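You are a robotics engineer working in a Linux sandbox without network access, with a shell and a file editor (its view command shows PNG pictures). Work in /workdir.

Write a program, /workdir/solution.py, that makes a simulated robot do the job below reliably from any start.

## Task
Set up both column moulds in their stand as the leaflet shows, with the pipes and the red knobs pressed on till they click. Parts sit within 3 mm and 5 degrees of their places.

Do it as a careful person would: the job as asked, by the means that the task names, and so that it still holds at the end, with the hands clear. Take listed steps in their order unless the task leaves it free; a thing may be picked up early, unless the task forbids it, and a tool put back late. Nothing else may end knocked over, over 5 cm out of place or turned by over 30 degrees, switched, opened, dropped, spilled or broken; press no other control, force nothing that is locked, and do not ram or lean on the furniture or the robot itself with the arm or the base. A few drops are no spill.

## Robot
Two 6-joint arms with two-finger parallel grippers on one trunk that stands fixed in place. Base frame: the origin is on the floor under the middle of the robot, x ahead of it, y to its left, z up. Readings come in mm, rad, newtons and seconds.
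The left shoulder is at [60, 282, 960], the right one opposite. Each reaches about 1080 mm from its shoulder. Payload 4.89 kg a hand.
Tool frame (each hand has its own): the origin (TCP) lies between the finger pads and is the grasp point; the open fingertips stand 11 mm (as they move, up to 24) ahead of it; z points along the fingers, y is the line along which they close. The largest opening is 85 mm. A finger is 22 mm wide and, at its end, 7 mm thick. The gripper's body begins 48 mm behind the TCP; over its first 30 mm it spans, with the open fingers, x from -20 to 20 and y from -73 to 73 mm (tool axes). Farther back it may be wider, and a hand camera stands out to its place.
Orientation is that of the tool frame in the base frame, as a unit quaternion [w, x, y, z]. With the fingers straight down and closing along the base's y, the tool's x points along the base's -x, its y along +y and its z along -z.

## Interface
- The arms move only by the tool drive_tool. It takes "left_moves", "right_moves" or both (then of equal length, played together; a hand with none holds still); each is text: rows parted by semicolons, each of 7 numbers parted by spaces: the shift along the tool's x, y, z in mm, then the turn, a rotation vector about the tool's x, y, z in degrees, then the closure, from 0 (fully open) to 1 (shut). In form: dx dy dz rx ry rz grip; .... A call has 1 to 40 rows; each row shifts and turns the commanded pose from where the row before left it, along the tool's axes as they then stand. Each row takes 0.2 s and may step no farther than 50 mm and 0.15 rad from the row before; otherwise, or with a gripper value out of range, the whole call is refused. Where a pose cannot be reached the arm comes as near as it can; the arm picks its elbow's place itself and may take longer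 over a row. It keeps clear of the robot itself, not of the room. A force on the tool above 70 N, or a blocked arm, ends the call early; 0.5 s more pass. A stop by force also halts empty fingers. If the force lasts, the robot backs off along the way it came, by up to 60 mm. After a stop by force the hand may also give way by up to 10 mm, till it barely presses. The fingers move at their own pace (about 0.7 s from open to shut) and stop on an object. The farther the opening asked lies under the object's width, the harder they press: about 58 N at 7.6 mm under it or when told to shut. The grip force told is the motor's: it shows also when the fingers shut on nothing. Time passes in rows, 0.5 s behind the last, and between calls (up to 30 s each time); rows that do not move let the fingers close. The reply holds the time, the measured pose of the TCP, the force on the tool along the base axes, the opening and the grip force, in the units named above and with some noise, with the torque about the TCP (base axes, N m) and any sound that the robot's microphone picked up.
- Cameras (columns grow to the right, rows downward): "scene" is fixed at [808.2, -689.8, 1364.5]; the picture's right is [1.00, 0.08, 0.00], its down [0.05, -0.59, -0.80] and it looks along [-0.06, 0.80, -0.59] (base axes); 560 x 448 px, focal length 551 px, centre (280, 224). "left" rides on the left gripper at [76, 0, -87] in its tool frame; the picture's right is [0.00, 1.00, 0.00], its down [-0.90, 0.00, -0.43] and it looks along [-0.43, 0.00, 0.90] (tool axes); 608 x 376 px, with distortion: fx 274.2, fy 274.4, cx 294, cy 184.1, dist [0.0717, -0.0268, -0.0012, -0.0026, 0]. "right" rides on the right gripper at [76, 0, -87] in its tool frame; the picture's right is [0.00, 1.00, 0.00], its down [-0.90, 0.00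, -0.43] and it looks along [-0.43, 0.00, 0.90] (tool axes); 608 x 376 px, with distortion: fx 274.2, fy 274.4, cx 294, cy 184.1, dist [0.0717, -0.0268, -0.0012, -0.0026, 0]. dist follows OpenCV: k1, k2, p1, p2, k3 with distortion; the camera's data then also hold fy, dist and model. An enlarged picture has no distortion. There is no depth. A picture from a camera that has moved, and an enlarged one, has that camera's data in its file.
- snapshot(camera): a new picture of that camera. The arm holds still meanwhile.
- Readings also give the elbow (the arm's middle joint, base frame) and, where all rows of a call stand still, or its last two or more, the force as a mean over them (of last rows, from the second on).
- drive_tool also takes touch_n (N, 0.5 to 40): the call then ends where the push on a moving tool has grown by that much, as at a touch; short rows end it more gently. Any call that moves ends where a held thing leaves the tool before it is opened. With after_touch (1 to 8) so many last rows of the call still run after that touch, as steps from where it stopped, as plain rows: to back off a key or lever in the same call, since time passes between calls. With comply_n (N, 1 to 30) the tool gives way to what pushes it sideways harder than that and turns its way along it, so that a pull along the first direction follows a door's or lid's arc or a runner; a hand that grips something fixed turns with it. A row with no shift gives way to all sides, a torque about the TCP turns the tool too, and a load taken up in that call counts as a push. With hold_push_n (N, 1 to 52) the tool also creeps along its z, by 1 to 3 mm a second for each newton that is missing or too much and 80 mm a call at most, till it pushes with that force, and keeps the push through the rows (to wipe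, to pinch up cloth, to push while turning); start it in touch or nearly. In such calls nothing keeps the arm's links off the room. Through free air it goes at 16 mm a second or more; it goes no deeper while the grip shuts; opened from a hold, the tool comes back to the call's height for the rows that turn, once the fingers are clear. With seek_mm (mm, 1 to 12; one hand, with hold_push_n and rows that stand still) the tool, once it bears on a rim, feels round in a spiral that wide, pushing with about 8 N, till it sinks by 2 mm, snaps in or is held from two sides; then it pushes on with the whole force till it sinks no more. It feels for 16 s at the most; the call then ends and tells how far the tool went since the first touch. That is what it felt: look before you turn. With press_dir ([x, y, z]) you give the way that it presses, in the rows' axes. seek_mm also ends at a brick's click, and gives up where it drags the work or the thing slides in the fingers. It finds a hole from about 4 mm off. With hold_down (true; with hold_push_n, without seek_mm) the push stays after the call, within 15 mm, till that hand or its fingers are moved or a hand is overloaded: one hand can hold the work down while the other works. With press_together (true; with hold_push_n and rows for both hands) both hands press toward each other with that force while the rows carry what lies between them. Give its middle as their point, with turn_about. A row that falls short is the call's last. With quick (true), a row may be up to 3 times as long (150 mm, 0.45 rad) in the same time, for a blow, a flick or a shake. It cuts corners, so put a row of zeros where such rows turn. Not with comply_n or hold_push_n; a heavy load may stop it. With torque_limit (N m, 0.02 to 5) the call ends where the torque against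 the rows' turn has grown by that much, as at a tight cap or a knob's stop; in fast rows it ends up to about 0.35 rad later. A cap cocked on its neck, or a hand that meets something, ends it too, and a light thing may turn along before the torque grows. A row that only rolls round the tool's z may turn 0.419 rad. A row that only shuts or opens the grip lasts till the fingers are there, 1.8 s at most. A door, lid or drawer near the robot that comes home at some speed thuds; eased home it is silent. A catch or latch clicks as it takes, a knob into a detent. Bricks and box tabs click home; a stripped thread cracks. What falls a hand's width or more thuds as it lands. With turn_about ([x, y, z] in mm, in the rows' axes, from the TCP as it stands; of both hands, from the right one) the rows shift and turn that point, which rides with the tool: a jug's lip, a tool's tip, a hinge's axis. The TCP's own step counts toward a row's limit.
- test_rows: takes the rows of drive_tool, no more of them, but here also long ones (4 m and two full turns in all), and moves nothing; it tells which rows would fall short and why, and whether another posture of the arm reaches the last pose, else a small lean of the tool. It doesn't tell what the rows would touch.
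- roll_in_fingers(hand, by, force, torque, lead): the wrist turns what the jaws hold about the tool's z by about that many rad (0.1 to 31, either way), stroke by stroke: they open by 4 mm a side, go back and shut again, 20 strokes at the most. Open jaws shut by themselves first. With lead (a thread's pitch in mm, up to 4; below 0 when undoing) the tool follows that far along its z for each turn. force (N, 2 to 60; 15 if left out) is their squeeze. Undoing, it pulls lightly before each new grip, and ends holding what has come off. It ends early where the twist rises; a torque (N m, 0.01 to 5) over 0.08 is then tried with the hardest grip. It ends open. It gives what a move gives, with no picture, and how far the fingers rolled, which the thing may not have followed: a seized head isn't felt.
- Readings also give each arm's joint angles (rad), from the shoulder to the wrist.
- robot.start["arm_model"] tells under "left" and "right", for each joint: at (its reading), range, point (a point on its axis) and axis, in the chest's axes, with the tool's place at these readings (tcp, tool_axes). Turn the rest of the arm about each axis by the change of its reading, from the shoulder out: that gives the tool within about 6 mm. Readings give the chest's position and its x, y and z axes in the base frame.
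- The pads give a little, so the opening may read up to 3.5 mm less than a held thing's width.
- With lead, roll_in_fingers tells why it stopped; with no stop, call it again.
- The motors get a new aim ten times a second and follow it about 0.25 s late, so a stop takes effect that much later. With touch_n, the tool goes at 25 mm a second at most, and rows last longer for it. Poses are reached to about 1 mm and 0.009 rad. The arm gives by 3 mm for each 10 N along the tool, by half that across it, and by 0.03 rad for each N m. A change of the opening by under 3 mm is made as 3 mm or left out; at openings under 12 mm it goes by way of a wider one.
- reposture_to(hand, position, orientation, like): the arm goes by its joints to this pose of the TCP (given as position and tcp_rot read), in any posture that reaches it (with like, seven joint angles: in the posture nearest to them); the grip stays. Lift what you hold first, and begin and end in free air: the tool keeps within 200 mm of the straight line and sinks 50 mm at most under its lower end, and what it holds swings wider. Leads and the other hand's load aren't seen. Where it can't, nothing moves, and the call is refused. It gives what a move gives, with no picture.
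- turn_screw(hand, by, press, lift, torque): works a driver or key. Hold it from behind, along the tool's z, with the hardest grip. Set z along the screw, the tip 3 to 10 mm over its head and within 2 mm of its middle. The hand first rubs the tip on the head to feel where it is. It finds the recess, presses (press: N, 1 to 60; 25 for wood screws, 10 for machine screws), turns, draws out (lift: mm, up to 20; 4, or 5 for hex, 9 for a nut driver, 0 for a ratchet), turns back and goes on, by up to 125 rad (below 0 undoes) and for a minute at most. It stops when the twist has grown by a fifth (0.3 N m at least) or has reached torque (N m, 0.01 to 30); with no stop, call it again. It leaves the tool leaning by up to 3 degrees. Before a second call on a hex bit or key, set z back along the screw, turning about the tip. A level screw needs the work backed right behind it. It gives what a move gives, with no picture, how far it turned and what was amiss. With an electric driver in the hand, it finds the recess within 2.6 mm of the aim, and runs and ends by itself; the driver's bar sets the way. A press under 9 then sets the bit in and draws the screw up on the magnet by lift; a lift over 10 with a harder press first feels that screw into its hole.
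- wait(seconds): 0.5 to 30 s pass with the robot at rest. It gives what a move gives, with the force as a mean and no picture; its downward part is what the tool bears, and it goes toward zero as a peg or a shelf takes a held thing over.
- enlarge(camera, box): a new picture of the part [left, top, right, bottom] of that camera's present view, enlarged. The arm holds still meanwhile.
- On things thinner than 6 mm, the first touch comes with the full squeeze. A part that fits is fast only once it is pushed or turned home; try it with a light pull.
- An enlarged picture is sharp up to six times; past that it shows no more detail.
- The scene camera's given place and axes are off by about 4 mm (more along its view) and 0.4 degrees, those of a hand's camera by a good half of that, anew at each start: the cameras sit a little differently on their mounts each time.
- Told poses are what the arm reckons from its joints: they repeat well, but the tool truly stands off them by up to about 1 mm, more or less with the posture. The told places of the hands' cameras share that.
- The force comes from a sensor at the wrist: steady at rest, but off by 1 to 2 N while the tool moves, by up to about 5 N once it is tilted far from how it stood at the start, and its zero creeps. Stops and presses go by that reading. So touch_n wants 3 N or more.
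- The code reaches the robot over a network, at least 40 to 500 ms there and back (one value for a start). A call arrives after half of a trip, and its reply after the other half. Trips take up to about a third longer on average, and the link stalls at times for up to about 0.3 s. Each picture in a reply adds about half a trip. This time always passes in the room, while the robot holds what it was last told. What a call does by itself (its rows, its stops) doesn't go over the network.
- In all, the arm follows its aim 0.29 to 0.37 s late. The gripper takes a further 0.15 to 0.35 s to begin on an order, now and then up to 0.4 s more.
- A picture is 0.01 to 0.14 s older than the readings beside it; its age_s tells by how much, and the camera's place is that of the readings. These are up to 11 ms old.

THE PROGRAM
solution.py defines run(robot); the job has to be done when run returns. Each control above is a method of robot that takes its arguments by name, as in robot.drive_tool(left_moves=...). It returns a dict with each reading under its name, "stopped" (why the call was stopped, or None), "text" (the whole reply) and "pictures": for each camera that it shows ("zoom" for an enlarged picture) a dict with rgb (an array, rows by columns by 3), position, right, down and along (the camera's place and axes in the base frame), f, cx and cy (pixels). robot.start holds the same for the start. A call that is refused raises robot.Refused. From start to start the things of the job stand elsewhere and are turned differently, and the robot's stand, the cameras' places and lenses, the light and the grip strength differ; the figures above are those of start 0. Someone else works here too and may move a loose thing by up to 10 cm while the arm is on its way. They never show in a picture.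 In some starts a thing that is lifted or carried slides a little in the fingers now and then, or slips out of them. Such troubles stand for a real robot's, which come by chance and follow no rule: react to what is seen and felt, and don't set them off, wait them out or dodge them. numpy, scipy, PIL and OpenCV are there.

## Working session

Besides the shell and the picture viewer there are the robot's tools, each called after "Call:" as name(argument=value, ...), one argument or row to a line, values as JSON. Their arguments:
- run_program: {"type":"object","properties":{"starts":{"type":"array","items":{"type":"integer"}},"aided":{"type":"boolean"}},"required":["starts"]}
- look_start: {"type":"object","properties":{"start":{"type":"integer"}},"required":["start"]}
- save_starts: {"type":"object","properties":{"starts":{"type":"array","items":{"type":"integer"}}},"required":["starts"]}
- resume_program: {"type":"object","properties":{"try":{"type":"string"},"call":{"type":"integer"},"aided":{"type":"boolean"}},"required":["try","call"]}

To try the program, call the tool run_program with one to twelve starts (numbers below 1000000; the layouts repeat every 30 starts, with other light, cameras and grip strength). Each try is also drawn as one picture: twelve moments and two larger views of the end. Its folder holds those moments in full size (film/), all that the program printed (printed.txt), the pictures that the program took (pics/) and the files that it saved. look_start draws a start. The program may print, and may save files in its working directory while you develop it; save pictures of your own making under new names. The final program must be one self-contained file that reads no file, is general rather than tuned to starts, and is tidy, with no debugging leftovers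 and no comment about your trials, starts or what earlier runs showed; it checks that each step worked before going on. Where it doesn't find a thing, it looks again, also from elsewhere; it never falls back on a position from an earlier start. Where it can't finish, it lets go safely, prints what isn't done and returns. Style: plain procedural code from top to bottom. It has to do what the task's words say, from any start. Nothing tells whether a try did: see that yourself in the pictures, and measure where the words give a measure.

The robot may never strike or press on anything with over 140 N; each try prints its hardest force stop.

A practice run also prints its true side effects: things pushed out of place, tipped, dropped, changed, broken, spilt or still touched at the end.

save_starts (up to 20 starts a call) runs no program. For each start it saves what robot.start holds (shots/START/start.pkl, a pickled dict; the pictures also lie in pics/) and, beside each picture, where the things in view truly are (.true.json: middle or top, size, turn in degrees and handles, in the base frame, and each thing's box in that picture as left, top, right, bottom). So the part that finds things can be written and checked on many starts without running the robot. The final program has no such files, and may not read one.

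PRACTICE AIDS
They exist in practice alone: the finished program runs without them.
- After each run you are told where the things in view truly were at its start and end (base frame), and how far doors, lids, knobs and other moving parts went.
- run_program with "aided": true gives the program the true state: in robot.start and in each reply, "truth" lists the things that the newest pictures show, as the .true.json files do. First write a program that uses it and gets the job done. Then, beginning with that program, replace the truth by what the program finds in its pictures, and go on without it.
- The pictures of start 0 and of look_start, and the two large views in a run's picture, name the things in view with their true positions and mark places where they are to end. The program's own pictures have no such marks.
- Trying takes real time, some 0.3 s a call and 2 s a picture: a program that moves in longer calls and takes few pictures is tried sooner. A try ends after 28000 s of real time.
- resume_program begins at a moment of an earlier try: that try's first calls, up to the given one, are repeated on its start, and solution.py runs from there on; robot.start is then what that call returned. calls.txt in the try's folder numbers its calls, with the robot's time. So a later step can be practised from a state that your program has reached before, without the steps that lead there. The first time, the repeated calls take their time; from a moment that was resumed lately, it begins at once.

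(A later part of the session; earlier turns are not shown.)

```bash
cd /workdir && ls && wc -l src/*.py && cat build.sh
```

```text
__pycache__
build.sh
dataset.py
exp.py
lg.py
lib0.py
mkresume.py
mont.py
off.py
pics
runs
shots
solution.py
src
start0
summ.py
t1.py
t10.py
t11.py
t12.py
t13.py
t14.py
t15.py
t16.py
t17.py
t18.py
t19.py
t2.py
t20.py
t3.py
t4.py
t5.py
t6.py
t7.py
t8.py
t9.py
tmp
tr.py
vw.py
  188 src/a_head.py
  110 src/b_motion.py
  554 src/c_vision.py
  238 src/d_plan.py
  583 src/e_job.py
   67 src/x_collect.py
  178 src/z_dbg.py
 1918 total
#!/bin/bash
# build.sh [dbg [DROPS [SEED]]]
cd /workdir
cat src/a_head.py src/b_motion.py src/c_vision.py src/d_plan.py src/e_job.py > solution.py
[ "$1" = dbg ] && sed "s/^DROPS, SEED, DROP_CHANCE = 0, 0,/DROPS, SEED, DROP_CHANCE = ${2:-0}, ${3:-0},/" src/z_dbg.py >> solution.py
python3 -m py_compile solution.py && python3 -m pyflakes solution.py 2>/dev/null | grep -v redefinition
wc -l solution.py
```

```bash
cd /workdir && cat src/a_head.py src/b_motion.py
```

```text
"""Set up two pull-through column moulds: cups, pipes, rods, lids and knobs, in that order.

Lengths are in mm, in the base frame. A pose is a pair (position, rotation matrix). A part's frame
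has its origin in the middle of its foot and z along its axis, as it stands in the finished mould.
"""
import cv2
import numpy as np
from scipy.optimize import least_squares
from scipy.spatial import cKDTree
from scipy.spatial.transform import Rotation

UP = np.array([0.0, 0.0, 1.0])
HANDS = ("left", "right")
OTHER = {"left": "right", "right": "left"}
SIDE = {"left": 1.0, "right": -1.0}

# The robot: arm lengths, the hand camera in the tool frame, the fingertips' lead by opening.
UPPER_ARM, FOREARM, WRIST_ASIDE, WRIST_LINK, WRIST_TO_TCP = 425.0, 392.0, 135.0, 100.0, 242.0
CAMERA_AT = np.array([76.0, 0.0, -87.0])
CAMERA_AXES = Rotation.from_euler("y", 25.5, degrees=True).as_matrix()[[1, 0, 2]] * [[1], [-1], [1]]
AIM = np.array([-np.sin(np.radians(13)), 0.0, np.cos(np.radians(13))])
TRUNK_FRONT, TRUNK_HALF_WIDTH, ROLL_LIMIT, PARK_HEIGHT = 150.0, 330.0, 168.0, 1130.0
FULL_OPENING, PALM_LEAD = 85.0, -51.0
TIP_LEAD = ([0, 25, 40, 55, 70, 85], [24.2, 23.8, 22.6, 20.3, 16.6, 11.3])

# The things. A profile runs up the outside as (radius, height). A ring is an edge on an end face:
# (radius, height, how steeply it must be seen, below 0 from underneath). A core is a cylinder
# (radius, from, to) that lies within the part's outside.
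ORDER = ("cup", "pipe", "rod", "lid", "knob")
PROFILE = {
    "cup": [(0, 0), (28.2, 0), (29, 1), (29, 25), (0, 25)],
    "pipe": [(0, 0), (25, 0), (25, 110), (0, 110)],
    "rod": [(0, 0), (21, 0), (21, 4), (3, 4), (3, 154), (2.2, 155), (0, 155)],
    "lid": [(0, 0), (21, 0), (22, 1.5), (22, 7), (28, 7), (28, 17), (27.2, 18), (0, 18)],
    "knob": [(0, 0), (7.8, 0), (12, 5), (11.9, 18.2), (10.7, 20.8), (8.5, 22), (0, 22)],
}
RINGS = {
    "cup": [(26.9, 25, 0.25)],
    "pipe": [(23, 110, 0.25), (23, 0, -0.25)],
    "rod": [],
    "lid": [(21.4, 18, 0.25), (8.5, 11.8, 0.6), (3.7, 11.8, 0.6), (18, 0, -0.25), (8.5, 1, -0.25), (6, 1, -0.25)],
    "knob": [(12, 5, -1.5), (7.8, 0, -0.6), (5, 0, -0.25), (3.2, 2.2, -1.2)],
}
CORES = {"cup": [(29, 1, 25)], "pipe": [(25, 0, 110)], "rod": [(21, 0, 4), (3, 4, 154)],
         "lid": [(21, 0, 7), (28, 7, 17)], "knob": [(7.8, 0, 5), (11.8, 5, 18.5)]}
RADIUS = {kind: max(r for r, _ in PROFILE[kind]) for kind in ORDER}
LENGTH = {kind: max(h for _, h in PROFILE[kind]) for kind in ORDER}
# In the mould: the height of a part's foot over the stand's top, and how deep it goes into what takes it.
SEAT = {"cup": -12.0, "pipe": -8.0, "rod": -8.0, "lid": 95.0, "knob": 135.0}
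TAKEN_BY = {"cup": (), "pipe": ("cup",), "rod": ("pipe",), "lid": ("pipe", "rod"), "knob": ("rod", "lid")}
ENTRY = {"cup": 12.0, "pipe": 21.0, "rod": 110.0, "lid": 7.0, "knob": 12.0}
# In the hand: the width between the pads, and grips as (height on the axis, the fingertips' reach past it).
WIDTH = {"cup": 58.0, "pipe": 50.0, "rod": 6.0, "lid": 56.0, "knob": 24.0}
GRIPS = {"cup": [(19, 4.5), (21, 2), (12.5, 4)], "pipe": [(80, 14), (93, 14), (93, 5), (66, 10)],
         "rod": [(140, 12), (140, 5), (80, 10), (80, 4), (45, 8), (110, 3), (25, 4)], "lid": [(12, 6), (12, 3), (14, 1)],
         "knob": [(12, 7), (12, 3.5), (13, 0.5), (10.5, 1)]}
# Heights over the stand's top at which a dropped part may lodge.
LEDGES = {"cup": (4,), "pipe": (8,), "rod": (6, 102), "lid": (6, 100), "knob": (4, 111, 135)}
STAND_TOP, STAND_HALF, HOLE_APART, HOLE_RADIUS = 20.0, (100.0, 50.0), 104.0, 29.8
BOARD, BOARD_HALF = 9.0, 100.0
LEAFLET_HALF, LEAFLET_SLOPE, LEAFLET_DEPTH = (153.0, 210.0), 60.0, 193.0
NOMINAL_TABLE = 740.0
APPROACH, PUT_HOVER = 45.0, 40.0
CLICKING, PRESS_FORCES = ("pipe", "knob"), (15, 24, 32, 39, 45, 51)
PRESS_OPENING = {"cup": 49.0, "pipe": FULL_OPENING, "lid": 42.0, "knob": 3.0}
SURE = {"cup": 0.5, "pipe": 0.42, "rod": 0.55, "lid": 0.5, "knob": 0.5}
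SAMPLES = 14
RANDOM = np.random.default_rng(0)

state = {}


# ---------------------------------------------------------------- geometry

def unit(v):
    return v / (np.linalg.norm(v, axis=-1, keepdims=True) + 1e-12)


def turn(rotvec):
    return Rotation.from_rotvec(rotvec).as_matrix()


def spin(degrees):
    return turn(UP * np.radians(degrees))


def rotvec(R):
    return Rotation.from_matrix(R).as_rotvec()


def angle(a, b):
    return np.degrees(np.arccos(np.clip(unit(a) @ unit(b), -1, 1)))


def swing(a, b):
    """The smallest rotation that takes direction a to direction b."""
    axis = np.cross(unit(a), unit(b))
    if np.linalg.norm(axis) < 1e-9:
        axis = np.cross(a, [0.0, 1.0, 0.0] if abs(unit(a)[1]) < 0.9 else UP)
    return turn(unit(axis) * np.radians(angle(a, b)))


def ramp(x, low, high):
    return np.clip((x - low) / (high - low), 0, 1)


def circle(radius, count):
    angles = np.linspace(0, 2 * np.pi, count, endpoint=False)
    return radius * np.stack([np.cos(angles), np.sin(angles), 0 * angles], 1)


def fingers_down(yaw=0.0, tilt=0.0):
    """Tool orientation; a positive tilt lifts the camera's side."""
    return spin(yaw) @ np.diag([-1.0, 1.0, -1.0]) @ turn([0, np.radians(tilt), 0])


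def level(v):
    return np.asarray(v) * [1.0, 1.0, 0.0]


def apart(a, b):
    return np.linalg.norm(level(a - b), axis=-1)


def to_base(pose, points):
    return pose[0] + np.asarray(points) @ pose[1].T


def to_local(pose, points):
    return (points - pose[0]) @ pose[1]


def chained(outer, inner):
    return to_base(outer, inner[0]), outer[1] @ inner[1]


def inverse(pose):
    return -pose[0] @ pose[1], pose[1].T


def relative(outer, pose):
    return chained(inverse(outer), pose)


def heading_of(v):
    return np.degrees(np.arctan2(v[1], v[0]))


def at_height(pose, height):
    return level(pose[0]) + height * UP, pose[1]


def shifted(pose, by):
    return pose[0] + by, pose[1]


def between(a, b, share):
    return a[0] + share * (b[0] - a[0]), turn(share * rotvec(b[1] @ a[1].T)) @ a[1]


def steps_between(a, b, step, step_turn):
    count = max(np.linalg.norm(b[0] - a[0]) / step, np.linalg.norm(rotvec(b[1] @ a[1].T)) / step_turn, 1)
    count = int(np.ceil(count))
    return [between(a, b, (k + 1) / count) for k in range(count)]


def tip_lead(opening):
    return float(np.interp(opening, *TIP_LEAD))


def gripper_boxes(opening):
    """Low and high corners of the hand's boxes in the tool frame: eight for the fingers, then four for the body."""
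    y, tip = opening / 2, tip_lead(opening)
    halves = [((-11, y, tip - 38), (11, y + 7.5, tip)), ((-11, y, tip - 42), (11, y + 13, tip - 6)),
              ((-18, y * 0.6 + 5, -70), (18, y + 33, tip - 42)), ((-20, 0, -95), (20, y * 0.2 + 63, -55))]
    boxes = []
    for low, high in halves:
        boxes += [(low, high), ((low[0], -high[1], low[2]), (high[0], -low[1], high[2]))]
    boxes += [((-20, -42, -100), (20, 42, -48)), ((-39, -39, -240), (39, 39, -100)),
              ((-55, -19, -120), (-30, 19, -80)), ((38, -16, -126), (101, 16, -81))]
    return np.array(boxes, float)


def corners(boxes):
    return np.stack([np.stack([boxes[:, i, 0], boxes[:, j, 1], boxes[:, k, 2]], -1)
                     for i in (0, 1) for j in (0, 1) for k in (0, 1)], 1)


# ---------------------------------------------------------------- moving

def tool(hand):
    w, x, y, z = state["reading"][hand + "_tcp_rot"]
    return np.array(state["reading"][hand + "_position"], float), Rotation.from_quat([x, y, z, w]).as_matrix()


def opening(hand):
    return float(state["reading"][hand + "_opening"])


def note(reply):
    """Keep a reply's readings and any click that was heard."""
    if "left_position" in reply:
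        state["reading"] = reply
    sounds = [line for line in reply["text"].split("\n") if line.startswith("heard")]
    state["clicks"] += sum("snap" in line or "click" in line for line in sounds)
    return reply


def rows_for(hand, path, step, step_turn, pause=2):
    """Rows that lead through the path's poses, with still rows after each of them."""
    closure = np.clip(1 - state["asked"][hand] / FULL_OPENING, 0, 1)
    rows, last = [], state["aim"][hand]
    for goal in path:
        for pose in steps_between(last, goal, step, step_turn) + [goal] * pause:
            move = [*to_local(last, pose[0]), *np.degrees(rotvec(last[1].T @ pose[1])), closure]
            rows.append(" ".join(f"{value:.4f}" for value in move))
            last = pose
    return rows


def drive(hand, path, step=42.0, **options):
    """Move through the poses of a path. Returns None on arrival, else why the hand stopped."""
    rows = rows_for(hand, path, step, 0.14)
    for first in range(0, len(rows), 40):
        reply = note(state["robot"].drive_tool(**{hand + "_moves": ";".join(rows[first:first + 40])}, **options))
        if reply["stopped"]:
            break
    goal, now = path[-1], tool(hand)
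    short = np.linalg.norm(now[0] - goal[0]) > 3 or np.linalg.norm(rotvec(now[1] @ goal[1].T)) > 0.02
    if reply["stopped"] or short:
        state["aim"][hand] = now
        return reply["stopped"] or "fell short"
    state["aim"][hand] = between(goal, now, 0.25)
    return None


def settle(hand, goal):
    """Move to a pose near by as exactly as the arm can. False if something was in the way."""
    for _ in range(3):
        if drive(hand, [goal], step=3, touch_n=6) not in (None, "fell short"):
            return False
        if np.linalg.norm(tool(hand)[0] - goal[0]) < 0.7:
            break
        state["aim"][hand] = tool(hand)[0], state["aim"][hand][1]
    return True


def rise(hand, height):
    for _ in range(3):
        if tool(hand)[0][2] < height - 5:
            drive(hand, [at_height(state["aim"][hand], height)])


def stand_still(hand, count, **options):
    row = rows_for(hand, [state["aim"][hand]], 42.0, 0.14)[0]
    return note(state["robot"].drive_tool(**{hand + "_moves": ";".join([row] * count)}, **options))["stopped"]


def set_opening(hand, width):
    width = float(np.clip(width, 0, FULL_OPENING))
    if width != state["asked"][hand]:
        state["asked"][hand] = width
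        stand_still(hand, 1)


def reaches(hand, path):
    """Ask the robot whether the arm can follow a path."""
    rows = rows_for(hand, path, 1000.0, 1.0, 0)
    try:
        return not note(state["robot"].test_rows(**{hand + "_moves": ";".join(rows)})).get(hand + " hand would fall short")
    except state["robot"].Refused:
        return False


def posture(hand, pose):
    """The arm's links as spheres (centre, radius) and its wrist's roll in degrees; None out of reach."""
    base, z = state["shoulder"][hand], pose[1][:, 2]
    wrist = pose[0] - WRIST_TO_TCP * z
    out = apart(wrist, base)
    if out < WRIST_ASIDE + 60:
        return None
    ahead = spin(SIDE[hand] * np.degrees(np.arcsin(WRIST_ASIDE / out))) @ unit(level(wrist - base))
    across = np.cross(UP, ahead)
    link = unit(np.cross(z, across))
    knee = wrist - WRIST_LINK * link
    forward, rise = (knee - base) @ ahead, knee[2] - base[2]
    span = np.hypot(forward, rise)
    if not 190 < span < UPPER_ARM + FOREARM - 8 or abs(z @ across) > 0.9:
        return None
    lift = np.arctan2(rise, forward) + np.arccos((UPPER_ARM ** 2 + span ** 2 - FOREARM ** 2) / (2 * UPPER_ARM * span))
    elbow = base + UPPER_ARM * (np.cos(lift) * ahead + np.sin(lift) * UP)
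    joint = knee + SIDE[hand] * WRIST_ASIDE * across
    spheres = [(*(wrist + 60 * z), 45), (*wrist, 62), (*knee, 62), (*joint, 62)]
    spheres += [(*(joint + share * (elbow - joint)), 52) for share in (0.2, 0.4, 0.6, 0.8, 1.0)]
    roll = np.degrees(np.arctan2(pose[1][:, 1] @ link, -pose[1][:, 0] @ link))
    return np.array(spheres), roll
```

```bash
cd /workdir && sed -n 1,300p src/c_vision.py
```

```text
# ---------------------------------------------------------------- pictures

def make_view(hand, picture):
    axes = np.array([picture["right"], picture["down"], picture["along"]], float)
    return {"hand": hand, "rgb": np.asarray(picture["rgb"], np.float32), "at": np.array(picture["position"], float),
            "axes": Rotation.from_matrix(axes).as_matrix(), "f": picture["f"],
            "centre": np.array([picture["cx"], picture["cy"]]), "tool": tool(hand), "opening": opening(hand)}


def look(hand, point, radius):
    """An enlarged view from the hand's camera that shows so many mm above and below a point."""
    lens = state["robot"].start["pictures"][hand]
    height, width = lens["rgb"].shape[:2]
    x, y, z = CAMERA_AXES @ (to_local(tool(hand), point) - CAMERA_AT)
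    scale = lens["f"] / max(z, 40.0)
    half = np.array([width / height, 1.0]) * np.clip(radius * scale, height / 12, height / 2)
    middle = np.clip([lens["cx"] + x * scale, lens["cy"] + y * scale], half, [width, height] - half)
    box = [int(round(edge)) for edge in (*(middle - half), *(middle + half))]
    return make_view(hand, note(state["robot"].enlarge(camera=hand, box=box))["pictures"]["zoom"])


def camera(view):
    """The camera's place and axes, corrected for how it really sits on the hand."""
    mount = state["mount"][view["hand"]]
    return view["at"] + mount[:3] @ view["axes"], turn(mount[3:]) @ view["axes"]


def project(view, points):
    eye, axes = camera(view)
    local = (points - eye) @ axes.T
    depth = np.maximum(local[..., 2], 1e-3)
    return view["centre"] + view["f"] * local[..., :2] / depth[..., None], depth


def tints(rgb):
    logs = np.log(cv2.GaussianBlur(rgb, (0, 0), 0.7) + 20)
    return logs[..., 0] - logs[..., 2], logs[..., 1] - (logs[..., 0] + logs[..., 2]) / 2


def colour_cast(views):
    """How much too warm a camera's pictures are, judged by the blue mat."""
    warm = np.concatenate([tints(view["rgb"])[0][view["rgb"].max(2) < 235] for view in views])
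    return float(np.median(warm[warm < -0.1]) + 0.30) if np.mean(warm < -0.1) > 0.05 else 0.0


def likeness(view, kind):
    """How much each pixel looks like a kind of thing, from 0 to 1. Glare between yellow pixels counts as lid."""
    if kind not in view:
        warm, green = tints(view["rgb"])
        bright = cv2.GaussianBlur(view["rgb"].mean(2), (0, 0), 0.7)
        warm = warm - state["cast"][view["hand"]] * ramp(bright, 255, 230) * ramp(bright, 0, 60)
        clipped = ramp(cv2.GaussianBlur(view["rgb"][..., 0], (0, 0), 0.7), 235, 252)
        plain = ramp(np.abs(green - 0.02) - 0.06 * clipped, 0.13, 0.08)
        grey = plain * ramp(np.abs(warm), 0.17, 0.08)
        view[kind] = {
            "mat": lambda: plain * ramp(warm, -0.06, -0.15),
            "wood": lambda: plain * ramp(warm, 0.08, 0.2),
            "stand": lambda: plain * ramp(warm, 0.12, 0.32),
            "cup": lambda: np.maximum(grey * ramp(bright, 190, 130), ramp(bright, 35, 20)),
            "pipe": lambda: grey * ramp(bright, 30, 110),
            "leaflet": lambda: grey * ramp(bright, 80, 140),
            "rod": lambda: ramp(green, -0.06, -0.2) * ramp(warm + green, 0.0, -0.12),
            "lid": lambda: ramp(green - 0.06 * warm - 0.1 * clipped, 0.05, 0.12) * ramp(warm, 0.05, 0.15),
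            "knob": lambda: ramp(green, -0.03, -0.1) * ramp(warm + green, 0.0, 0.1),
        }[kind]().astype(np.float32)
        if kind == "lid":
            size = int(view["f"] / 60) * 2 + 1
            closed = cv2.morphologyEx(view[kind], cv2.MORPH_CLOSE, cv2.getStructuringElement(cv2.MORPH_ELLIPSE, (size, size)))
            view[kind] = np.maximum(view[kind], closed * clipped)
    return view[kind]


def slab(start, way, low, high):
    """Where rays enter and leave the space between two parallel planes, as shares of their length."""
    way = np.where(np.abs(way) < 1e-9, 1e-9, way)
    a, b = (low - start) / way, (high - start) / way
    return np.minimum(a, b), np.maximum(a, b)


def behind_part(kind, pose, points, eye):
    start = to_local(pose, points)
    way = to_local(pose, eye) - start
    a, b = (way[:, :2] ** 2).sum(1) + 1e-9, (way[:, :2] * start[:, :2]).sum(1)
    covered = np.zeros(len(points), bool)
    for radius, low, high in CORES[kind]:
        square = b ** 2 - a * ((start[:, :2] ** 2).sum(1) - (radius - 0.3) ** 2)
        root = np.sqrt(np.maximum(square, 0))
        enter, leave = slab(start[:, 2], way[:, 2], low + 0.2, high - 0.2)
        covered |= np.maximum(np.maximum(enter, (-b - root) / a), 0) < np.minimum(np.minimum(leave, (-b + root) / a), 1)
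    return covered


def leaflet_face(pose):
    rotation = pose[1] @ turn([0, -np.radians(LEAFLET_SLOPE), 0])
    return pose[0] + LEAFLET_HALF[0] * rotation[:, 0], rotation


def behind_hand_or_leaflet(view, points):
    eye = camera(view)[0]
    boxes = gripper_boxes(view["opening"])[:9]
    start = to_local(view["tool"], eye)
    way = (to_local(view["tool"], points) - start)[:, None]
    enter, leave = slab(start, way, boxes[:, 0] - [2, 0, 2], boxes[:, 1] + [2, 0, 2])
    covered = (np.maximum(enter.max(2), 0) < np.minimum(leave.min(2), 1)).any(1)
    if state["leaflet"] is not None:
        face, half = leaflet_face(state["leaflet"]), np.array([*LEAFLET_HALF, 0]) + [5, 5, 2]
        start = to_local(face, eye)
        enter, leave = slab(start, to_local(face, points) - start, -half, half)
        covered |= np.maximum(enter.max(1), 0) < np.minimum(leave.min(1), 1)
    return covered


def in_sight(view, points, margin=4):
    pixels, depth = project(view, points)
    size = np.array(view["rgb"].shape[1::-1])
    return (pixels >= margin).all(1) & (pixels < size - margin).all(1) & (depth > 20) & ~behind_hand_or_leaflet(view, points)


# ---------------------------------------------------------------- outlines and their fit

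def part_outline(kind, pose, eye):
    """A round part's edges as seen from an eye: points, tangents, outward ways, which are silhouette."""
    local_eye = to_local(pose, eye)
    frame = pose[0], pose[1] @ spin(heading_of(local_eye))
    away, above = np.hypot(*local_eye[:2]) + 1e-6, local_eye[2]
    profile = np.array(PROFILE[kind], float)
    normals = unit(np.diff(profile, axis=0)[:, ::-1] * [1, -1])
    pieces = []

    def add(points, tangents, outward, silhouette):
        pieces.append(np.column_stack(np.broadcast_arrays(*points.T, *tangents.T, *outward.T, silhouette)))

    for k in range(1, len(profile) - 1):
        (radius, height), before, after = profile[k], normals[k - 1], normals[k]
        if before[0] * after[1] - before[1] * after[0] > 0:
            ring = circle(1.0, int(np.clip(radius * 2.4, 24, 60)))
            facing = [n[0] * (away * ring[:, 0] - radius) + n[1] * (above - height) > 0 for n in (before, after)]
            rim = facing[0] != facing[1]
            shown = rim | (facing[0] & (before @ after < 0.5))
            hidden_face = np.where(facing[0][:, None], after, before)
            outward = ring * hidden_face[:, :1] + UP * hidden_face[:, 1:]
            add((radius * ring + height * UP)[shown], np.cross(UP, ring)[shown], outward[shown], rim[shown])
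        if after[0] > 0.1 and abs(limb := (radius + after[1] / after[0] * (height - above)) / away) < 1:
            run = profile[k + 1] - profile[k]
            count = int(np.hypot(*run) / 3)
            spots = profile[k] + np.outer((np.arange(count) + 0.5) / max(count, 1), run)
            for side in (1, -1):
                way = np.array([limb, side * np.sqrt(1 - limb ** 2), 0])
                add(spots[:, :1] * way + spots[:, 1:] * UP, run[0] * way + run[1] * UP, way, True)
    outer = sum(len(piece) for piece in pieces)
    for radius, height, steepness in RINGS[kind]:
        if (above - height) / steepness > away:
            ring = circle(1.0, int(np.clip(radius * 2.4, 20, 60)))
            add(radius * ring + height * UP, np.cross(UP, ring), ring, False)
    table = np.vstack(pieces)
    points, tangents, outward = to_base(frame, table[:, :3]), table[:, 3:6] @ frame[1].T, table[:, 6:9] @ frame[1].T
    shown = ~behind_part(kind, pose, points, eye) | (np.arange(len(table)) >= outer)
    beside = points + unit(outward - unit(points - eye) * (outward * unit(points - eye)).sum(1, keepdims=True))
    silhouette = (table[:, 9] > 0) & ~behind_part(kind, pose, beside, 2 * beside - eye)
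    return points[shown], tangents[shown], outward[shown], silhouette[shown]


def flat_outline(kind, pose):
    """The same for the stand's top with its holes, and for the leaflet's face."""
    points, outward, half = [], [], STAND_HALF
    if kind == "stand":
        points += [circle(HOLE_RADIUS, 60) + [side * HOLE_APART / 2, 0, 0] for side in (1, -1)]
        outward += [-circle(1.0, 60)] * 2
    else:
        pose, half = leaflet_face(pose), LEAFLET_HALF
    for way in circle(1.0, 4):
        points.append((way + np.outer(np.linspace(-0.9, 0.9, 20), np.cross(UP, way))) * [*half, 0])
        outward.append(np.tile(way, (20, 1)))
    outward = np.vstack(outward) @ pose[1].T
    return to_base(pose, np.vstack(points)), np.cross(pose[1][:, 2], outward), outward, np.ones(len(outward), bool)


def edge_lines(kind, pose, view, reach, covers):
    """Short lines across a thing's expected edges, and the picture's colours along them."""
    eye, axes = camera(view)
    points, tangents, outward, silhouette = part_outline(kind, pose, eye) if kind in ORDER else flat_outline(kind, pose)
    shown = in_sight(view, points) & (points[:, 2] > state["table"] - 12)
    for cover in covers:
        shown &= ~behind_part(*cover, points, eye)
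    if not shown.any():
        return None
    points, silhouette = points[shown], silhouette[shown]
    across = unit(np.cross(tangents[shown], points - eye))
    across *= np.where((across * outward[shown]).sum(1) < 0, -1, 1)[:, None]
    pixel = np.linalg.norm(points - eye, axis=1).mean() / view["f"]
    step = max(reach, 5 * pixel) / SAMPLES
    offsets = step * np.arange(-SAMPLES, SAMPLES + 1)
    grid = project(view, points[:, None] + offsets[:, None] * across[:, None])[0].astype(np.float32)
    colours, like = (cv2.remap(image, grid[..., 0], grid[..., 1], cv2.INTER_LINEAR, borderMode=cv2.BORDER_REPLICATE)
                     for image in (view["rgb"], likeness(view, kind)))
    if kind == "rod":
        silhouette = silhouette & (to_local(pose, points)[:, 2] < 3.1)
    return {"points": points, "across": across, "silhouette": silhouette, "colours": colours, "like": like,
            "step": np.full(len(points), step), "pixel": np.full(len(points), pixel)}


def gather_lines(kind, pose, views, reach, covers=()):
    found = [lines for view in views if (lines := edge_lines(kind, pose, view, reach, covers))]
    return {key: np.concatenate([lines[key] for lines in found]) for key in found[0]} if found else None


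def responses(lines):
    """Along each line: how much the thing's colour ends there, and how sharply any colour changes."""
    like, colours = lines["like"], lines["colours"]
    ends = -cv2.filter2D(like, -1, np.sign(np.arange(-4, 5, dtype=np.float32))[None] / 4, borderType=cv2.BORDER_REPLICATE)
    change = cv2.filter2D(colours, -1, np.array([[-1, -1.5, 0, 1.5, 1]], np.float32) / 2.5, borderType=cv2.BORDER_REPLICATE)
    change = np.linalg.norm(change, axis=2) / (colours.mean((1, 2)) + 40)[:, None]
    return ends * lines["silhouette"][:, None], change


def nearest_edges(lines, expected, width):
    """For each line the place in mm and the strength, 0 to 1, of the edge that fits best."""
    ends, change = responses(lines)
    left, middle, right = change[:, :-2], change[:, 1:-1], change[:, 2:]
    peak = (middle >= left) & (middle > right)
    finer = np.where(peak, (left - right) / np.minimum(2 * (left + right - 2 * middle), -1e-9), 0)
    places = (np.arange(1 - SAMPLES, SAMPLES) + finer) * lines["step"][:, None]
    strength = peak * middle ** 2 / (middle ** 2 + 0.12 ** 2) * ramp(middle / (change.max(1, keepdims=True) + 1e-9), 0.1, 0.5)
    strength *= ramp(ends[:, 1:-1], -0.6, -0.1)
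    best = (strength * np.exp(-0.5 * ((places - expected[:, None]) / width[:, None]) ** 2)).argmax(1)
    rows = np.arange(len(best))
    return places[rows, best], strength[rows, best]


def middle_of(kind, pose):
    return to_base(pose, UP * LENGTH.get(kind, 0) / 2)


def moved(kind, pose, change):
    middle, rotation = middle_of(kind, pose), turn(change[3:])
    return middle + change[:3] + rotation @ (pose[0] - middle), rotation @ pose[1]


def freedom(shift, degrees, axes=np.eye(3)):
    """How far a pose may be off along and about three axes, as the columns of a 6 x 6 matrix."""
    return np.kron(np.eye(2), axes) * np.concatenate([np.broadcast_to(shift, 3), np.radians(np.broadcast_to(degrees, 3))])


def leverage(kind, pose, lines, spread):
    return np.hstack([lines["across"], np.cross(lines["points"] - middle_of(kind, pose), lines["across"])]) @ spread


def search(kind, pose, views, spread, stages, covers=()):
    """Move a pose, by sampling, to where its outline bounds the thing's colour and lies on edges."""
    total, score = np.zeros(6), -1.0
    for reach in stages:
        now = moved(kind, pose, spread @ total)
        lines = gather_lines(kind, now, views, reach, covers)
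        if lines is None or len(lines["step"]) < 20:
            return pose, -1.0
        lines = {key: value[::1 + len(value) // 260] for key, value in lines.items()}
        ends, change = responses(lines)
        table = ends * min(reach / 8, 1) + 0.5 * change ** 2 / (change ** 2 + 0.25 ** 2)
        table[:, [0, -1]] = 0
        table = (table - 0.15 * ~lines["silhouette"][:, None]) / max(lines["silhouette"].mean(), 0.5)
        lever = leverage(kind, now, lines, spread) / lines["step"][:, None]
        mean = np.zeros(6)
        root = np.linalg.cholesky(np.linalg.inv(np.eye(6) + lever.T @ lever / len(lever) / (0.25 * SAMPLES) ** 2))
        for _ in range(5):
            tries = np.vstack([mean, mean + RANDOM.standard_normal((120, 6)) @ root.T])
            places = np.clip(tries @ lever.T + SAMPLES + 0.5, 0, 2 * SAMPLES).astype(int)
            scores = table[np.arange(len(table)), places].mean(1) - 0.008 * ((total + tries) ** 2).sum(1)
            elite = tries[np.argsort(-scores)[:15]]
            mean, score = elite.mean(0), scores.max()
            root = np.linalg.cholesky(0.7 * np.cov(elite.T) + 0.3 * root @ root.T + 1e-10 * np.eye(6))
        total = total + mean
    return moved(kind, pose, spread @ total), float(score)


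def polish(kind, pose, views, spread, covers=()):
    """Least squares on the edges next to a pose's outline. Also gives the share of it that lies on edges."""
    total, support = np.zeros(6), 0.0
    for width in (2.0, 1.2, 0.8):
        now = moved(kind, pose, spread @ total)
        lines = gather_lines(kind, now, views, 2.5, covers)
        if lines is None or len(lines["step"]) < 20:
            return pose, 0.0
        lever, noise = leverage(kind, now, lines, spread), np.maximum(0.7 * lines["pixel"], 0.3)
        change = np.zeros(6)
        for _ in range(3):
            places, strength = nearest_edges(lines, lever @ change, 1.5 * width * noise)
            weight = strength / (1 + ((places - lever @ change) / (width * noise)) ** 2) ** 2 / noise ** 2 / 8
            change = np.linalg.solve(np.eye(6) + (lever.T * weight) @ lever, (lever.T * weight) @ places - total)
        support = float(np.mean(strength * np.exp(-0.5 * ((places - lever @ change) / (1.5 * noise)) ** 2)))
        total = total + change
    return moved(kind, pose, spread @ total), support


def fit(kind, pose, views, spread, reach, covers=()):
    """A thing's pose near a guess that is up to `reach` mm off, and how well the views bear it out."""
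    stages = [r for r in (24, 14, 14, 8, 4, 2.5) if r <= max(2 * reach, 4)]
    return polish(kind, search(kind, pose, views, spread, stages, covers)[0], views, spread, covers)
```

```bash
cd /workdir && sed -n 301,560p src/c_vision.py
```

```text
# ---------------------------------------------------------------- finding things

def ground_map(views, kind, height, middle, half, cell):
    """A kind's likeness on a level plane (rows along y), and how many eyes see each cell."""
    count = int(2 * half / cell) + 1
    corner = np.array([middle[0] - half, middle[1] - half, height])
    total, seen, eyes = np.zeros((count, count), np.float32), np.zeros((count, count), np.float32), {}
    for view in views:
        eye, axes = camera(view)
        lens = np.array([[view["f"], 0, view["centre"][0]], [0, view["f"], view["centre"][1]], [0, 0, 1]])
        warp = lens @ axes @ np.column_stack([[cell, 0, 0], [0, cell, 0], corner - eye])
        if view.get("masked") is not state["leaflet"] or "open" not in view:
            rows, columns = np.mgrid[3:view["rgb"].shape[0]:6, 3:view["rgb"].shape[1]:6]
            rays = np.stack([columns, rows, 0 * rows + 1], -1).reshape(-1, 3) @ np.linalg.inv(lens).T @ axes
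            ends = eye + rays * ((state["table"] - eye[2]) / np.minimum(rays[:, 2], -1e-3))[:, None]
            free = ~behind_hand_or_leaflet(view, ends) & (unit(rays)[:, 2] < -0.4)
            free = cv2.erode(free.reshape(rows.shape).astype(np.float32), np.ones((3, 3)))
            view["open"], view["masked"] = cv2.resize(free, view["rgb"].shape[1::-1]), state["leaflet"]
        like, free = (cv2.warpPerspective(image, warp, (count, count), flags=cv2.INTER_LINEAR | cv2.WARP_INVERSE_MAP)
                      for image in (likeness(view, kind), view["open"]))
        total, seen = total + like * free, seen + free
        key = tuple(np.round(eye / 20))
        eyes[key] = np.maximum(eyes.get(key, 0), free)
    return total / np.maximum(seen, 1e-3), sum(eyes.values()), corner


def matches(views, kind, height, middle, half, cell, shape, size, headings, count):
    """The places and headings where a shape (+1 inside, -1 round it) fits a kind's ground map best."""
    like, eyes, corner = ground_map(views, kind, height, middle, half, cell)
    known = (eyes > 0.5).astype(np.float32)
    y, x = np.mgrid[-size:size + cell:cell, -size:size + cell:cell]
    best, best_heading = np.full(like.shape, -1.0), np.zeros(like.shape)
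    for heading in headings:
        c, s = np.cos(np.radians(heading)), np.sin(np.radians(heading))
        signs, score = shape(c * x + s * y, c * y - s * x), 0
        for sign in (1, -1):
            kernel = (signs == sign) / np.sum(signs == sign)
            score = score + sign * cv2.filter2D(like * known, -1, kernel) / np.maximum(cv2.filter2D(known, -1, kernel), 0.7)
        best_heading[score > best] = heading
        best = np.maximum(best, score)
    best[eyes < 1.5] = -1
    found = []
    for _ in range(count):
        row, column = np.unravel_index(best.argmax(), best.shape)
        found.append((corner + [column * cell, row * cell, 0], best_heading[row, column], best[row, column]))
        cv2.circle(best, (int(column), int(row)), int(24 / cell), -1.0, -1)
    return found


def oblong(x, y, half_x, half_y, band):
    return 2 * ((abs(x) < half_x) & (abs(y) < half_y)) - 1 * ((abs(x) < half_x + band) & (abs(y) < half_y + band))


def stand_shape(x, y):
    return np.where(np.hypot(abs(x) - HOLE_APART / 2, y) < HOLE_RADIUS, -1, oblong(x, y, *STAND_HALF, 8))


def leaflet_shape(x, y):
    return oblong(x - 25, y, 25, LEAFLET_HALF[1], 22) * (x < 50) * ((x < 25) | (abs(y) < LEAFLET_HALF[1]))


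def find_stand(views, middle, half):
    best, best_support = None, 0.45
    for place, heading, score in matches(views, "stand", state["table"] + STAND_TOP, middle, half, 3, stand_shape, 123,
                                         range(0, 180, 5), 3):
        pose, support = fit("stand", (place, spin(heading)), views, freedom([8, 8, 8], [0, 0, 4]), 8)
        if score > 0.4 and support > best_support:
            best, best_support = pose, support
    return best


def find_leaflet(views):
    """The middle of the leaflet's lower edge, with x toward its back; it faces the stand."""
    stand, spread = state["stand"][0], freedom([12, 12, 1], [0, 0, 3])
    found = matches(views, "leaflet", state["table"], stand, 520, 4, leaflet_shape, 240, range(-90, 91, 3), 60)
    guesses = [(place, spin(heading)) for place, heading, score in found if score > 0.3]
    fits = [search("leaflet", pose, views, spread, (36, 20, 10)) for pose in guesses if to_local(pose, stand)[0] < -50]
    pose, score = max(fits, key=lambda found: found[1], default=(None, 0.0))
    if score < 0.25:
        return None
    fits = [search("leaflet", (to_base(pose, [0, aside, 0]), pose[1]), views, spread, (20, 10)) for aside in (-40, -20, 0, 20, 40)]
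    return max(fits, key=lambda found: found[1])[0]


def find_board(views, near):
    """The pose of the board that lies under or right beside a point."""
    found = matches(views, "wood", state["table"] + BOARD, near, 300, 2,
                    lambda x, y: oblong(x, y, BOARD_HALF, BOARD_HALF, 14), 164, range(0, 90, 2), 40)
    return next(((place, spin(heading)) for place, heading, score in found if score > 0.3 and apart(place, near) < 150), None)


def calibrate(hand, far, near):
    """Adjust the camera's mount and the stand's pose till views from several sides agree. False if they don't."""
    start, numbers = at_height(state["stand"], state["table"] + STAND_TOP), np.zeros(9)
    spread = np.array([2.5, 2.5, 2.5, 0.005, 0.005, 0.005, 20, 20, 0.2])

    def apply(values):
        values = values * spread
        state["mount"][hand] = values[:6]
        return start[0] + [*values[6:8], 0], turn(UP * values[8]) @ start[1]

    sightings = []
    for view in far + near:
        pose, support = fit("stand", state["stand"], [view], freedom(4, [0.5, 0.5, 2]), 7)
        lines = gather_lines("stand", pose, [view], 2.5)
        if support > 0.4:
            places, strength = nearest_edges(lines, 0 * lines["step"], 0 * lines["step"] + 0.6)
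            good = (strength > 0.5) & (abs(places) < 0.8)
            points, across = lines["points"][good], lines["across"][good]
            seen = project(view, points + places[good, None] * across)[0]
            normal = unit(project(view, points + across)[0] - project(view, points)[0])
            sightings.append((view, to_local(pose, points), seen, normal * lines["pixel"][good, None]))

    def misfits(values):
        pose = apply(values)
        return [((project(view, to_base(pose, points))[0] - seen) * normal).sum(1) for view, points, seen, normal in sightings]

    if sum(sighting[0] is view for sighting in sightings for view in near) < 3:
        return False
    numbers = least_squares(lambda values: np.concatenate([1.5 * values] + misfits(values)), numbers).x
    state["stand"] = apply(numbers)
    return np.median([np.abs(errors).mean() for errors in misfits(numbers)]) < 0.7


def lowest(kind, pose):
    profile, axis = np.array(PROFILE[kind]), pose[1][:, 2]
    return pose[0][2] + np.min(profile[:, 1] * axis[2] - profile[:, 0] * np.hypot(*axis[:2]))


def resting(kind, place, axis, floor):
    """A part on a floor with its middle, or a rod with its disc, over a place."""
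    pose = level(place - axis * (0 if kind == "rod" else LENGTH[kind] / 2)), swing(UP, axis)
    return at_height(pose, floor - lowest(kind, pose))


def attitudes(kind, heading):
    """The ways a part's axis may point when it is at rest."""
    if kind == "pipe":
        return [UP if heading is None else spin(heading)[:, 0]]
    slopes = {"rod": [-0.12], "knob": [0.1, -0.7, 0.8]}.get(kind, [0.0])
    return [UP] + [-UP] * (kind != "rod") + [unit(way + slope * UP) for way in circle(1.0, 12) for slope in slopes]


def seeds(kind, views, middle, half, floor):
    """Guesses at parts of a kind: place, heading (of a lying pipe) and score."""
    radius = RADIUS[kind]
    height = floor + {"rod": 4, "pipe": 45}.get(kind, LENGTH[kind] / 2)
    found = [(place, None, score) for place, _, score in matches(
        views, kind, height, middle, half, 2, lambda x, y: 2 * (np.hypot(x, y) < radius) - 1 * (np.hypot(x, y) < radius + 16),
        radius + 17 - (radius + 17) % 2, [0], 4)]
    if kind == "pipe":
        found += matches(views, kind, floor + radius, middle, half, 3, lambda x, y: oblong(x, y, 55, 25, 12), 78,
                         range(0, 180, 10), 4)
    return [seed for seed in found if seed[2] > {"rod": 0.1, "lid": 0.15}.get(kind, 0.25)]


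def merit(kind, pose, views, covers=()):
    """About 1 where a pose's outline bounds the part's colour and lies on edges, under 0.4 where not."""
    wide, close = (gather_lines(kind, pose, views, reach, covers) for reach in (8, 2.5))
    if wide is None or wide["silhouette"].sum() < 12:
        return 0.0
    outer, noise = wide["silhouette"], np.maximum(close["pixel"], 0.3 if kind == "knob" else 0.45)
    places, strength = nearest_edges(close, 0 * noise, noise)
    on_edge = strength * np.exp(-0.5 * (places / noise) ** 2)
    inner = np.sum(on_edge[~outer] - (0.5 if kind == "knob" else 0.3)) / max(outer.sum(), np.sum(~outer))
    return float(0.5 * responses(wide)[0][outer, SAMPLES].mean() + 0.5 * on_edge[outer].mean() + 0.4 * inner)


def shaft_shown(disc, ways, views):
    """For directions from a rod's disc: how clearly, from 0 to 1, all views show a thin bar there."""
    points, scores = disc + ways[:, None] * np.linspace(35, 145, 12)[:, None], []
    for view in views:
        sight = disc - camera(view)[0]
        image = cv2.GaussianBlur(np.log(view["rgb"] + 20), (0, 0), max(view["f"] / np.linalg.norm(sight), 0.6))
        across = unit(np.cross(ways, sight))[:, None]
        grids = [project(view, points + aside * across)[0].astype(np.float32) for aside in (-6, 0, 6)]
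        left, middle, right = (cv2.remap(image, grid, None, cv2.INTER_LINEAR) for grid in grids)
        step = np.minimum(*(np.linalg.norm(middle - side, axis=2) for side in (left, right)))
        scores.append(ramp(step - np.linalg.norm(left - right, axis=2) / 2, 0, 0.25).mean(1))
    return (np.min(scores, 0) + np.mean(scores, 0)) / 2


def shaft_way(disc, views):
    """The likeliest direction of a rod's shaft, out of many spread evenly round its disc."""
    count = np.arange(24000)
    rising = 1 - 1.45 * (count + 0.5) / len(count)
    around = np.pi * (3 - np.sqrt(5)) * count
    ways = np.column_stack([np.sqrt(1 - rising ** 2) * np.cos(around), np.sqrt(1 - rising ** 2) * np.sin(around), rising])
    ways = ways[disc[2] + ways[:, 2] * LENGTH["rod"] > state["table"] - 4]
    return ways[shaft_shown(disc, ways, views).argmax()]


def turned_over(kind, pose, views, covers=()):
    """The fit of a part that fills the same room the other way up: (merit, pose)."""
    _, low, high = CORES[kind][-1]
    pose = fit(kind, (to_base(pose, (low + high) * UP), pose[1] * [1, -1, -1]), views, freedom(2, 4), 2, covers)[0]
    return merit(kind, pose, views, covers), pose


def best_attitude(kind, views, place, heading, floor):
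    """The best of several guesses at one part, fitted: (merit, pose)."""
    guesses = [resting(kind, place, axis, floor) for axis in attitudes(kind, heading)]
    spread = freedom([8, 8, 6], [4, 4, 12] if kind == "pipe" and heading is None else 12)
    rough = [search(kind, pose, views, spread, (14, 10)) for pose in (guesses[:1] if kind == "knob" else guesses)]
    best = max(rough, key=lambda found: found[1])[0]
    if kind == "knob":
        starts = [shifted(pose, middle_of(kind, best) - middle_of(kind, pose)) for pose in guesses]
    elif kind == "rod":
        disc, way = to_base(best, 2 * UP), shaft_way(to_base(best, 2 * UP), views)
        starts = [rough[0][0], best, (disc - 2 * way, swing(UP, way))]
    else:
        starts = [pose for pose, _ in rough[:2] + sorted(rough[2:], key=lambda found: -found[1])[:3]]
    plumbed = [moved(kind, pose, np.array([0, 0, 0, *rotvec(swing(pose[1][:, 2], UP * pose[1][2, 2]))]))
               for pose in starts if abs(pose[1][2, 2]) > 0.95]
    fits = [(-1.0, best)]
    for poses, spread, bonus in ((starts, freedom(2, 15) if kind == "knob" else spread, 0.0), (plumbed, freedom(5, 0.3), 0.02)):
        for pose in poses:
            pose = fit(kind, pose, views, spread, 2 if kind == "knob" else 4)[0]
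            if lowest(kind, pose) > state["table"] - 5 and abs(lowest(kind, pose) - floor) < 26:
                shaft = shaft_shown(to_base(pose, 2 * UP), pose[1].T[2:], views)[0] - 0.4 if kind == "rod" else 0.0
                fits.append((merit(kind, pose, views) + bonus + 0.03 * (pose[1][2, 2] > 0.8) + 0.4 * shaft, pose))
    best = max(fits, key=lambda found: found[0])
    if kind in ("cup", "lid") and best[0] > SURE[kind] - 0.1:
        for lean in circle(0.35, 6):
            pose = fit(kind, moved(kind, best[1], np.array([0, 0, 0, *lean])), views, freedom(3, 10), 2)[0]
            fits.append((merit(kind, pose, views), pose))
        best = max(fits, key=lambda found: found[0])
        return max(best, turned_over(kind, best[1], views), key=lambda found: found[0])
    return best


def overlapping(kind, a, b):
    along = np.outer(np.linspace(0.1, 0.9, 9), UP * LENGTH[kind])
    gaps = np.linalg.norm(to_base(a, along)[:, None] - to_base(b, along), axis=2)
    return gaps.min() < (1.5 * RADIUS[kind] if kind != "rod" else 6) or np.linalg.norm(a[0] - b[0]) < RADIUS[kind]


def find_parts(kind, views, middle, half, floors=None):
    """The poses of the loose parts of a kind that the views show at about the floors' heights, the surest first."""
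    found = []
    for floor in floors or [state["table"] + BOARD / 2]:
        for place, heading, _ in seeds(kind, views, middle, half, floor):
            sharpest = {}
            for view in sorted(views, key=lambda view: np.linalg.norm(view["at"] - place) / view["f"]):
                if in_sight(view, place + circle(RADIUS[kind], 6)).mean() > 0.8:
                    sharpest.setdefault(tuple(np.round(view["at"] / 20)), view)
            if len(sharpest) > 1:
                found.append(best_attitude(kind, list(sharpest.values())[:3], place, heading, floor))
    parts, fitted = [], [pose for other, pose in fitted_parts() if other == kind]
    for value, pose in sorted(found, key=lambda part: -part[0]):
        in_hole = any(apart(pose[0], hole(column)) < 20 for column in (0, 1)) and lowest(kind, pose) < state["table"] + 5
        if value > SURE[kind] and not in_hole and not any(overlapping(kind, pose, other) for other in parts + fitted):
            parts.append(pose)
    return parts
```

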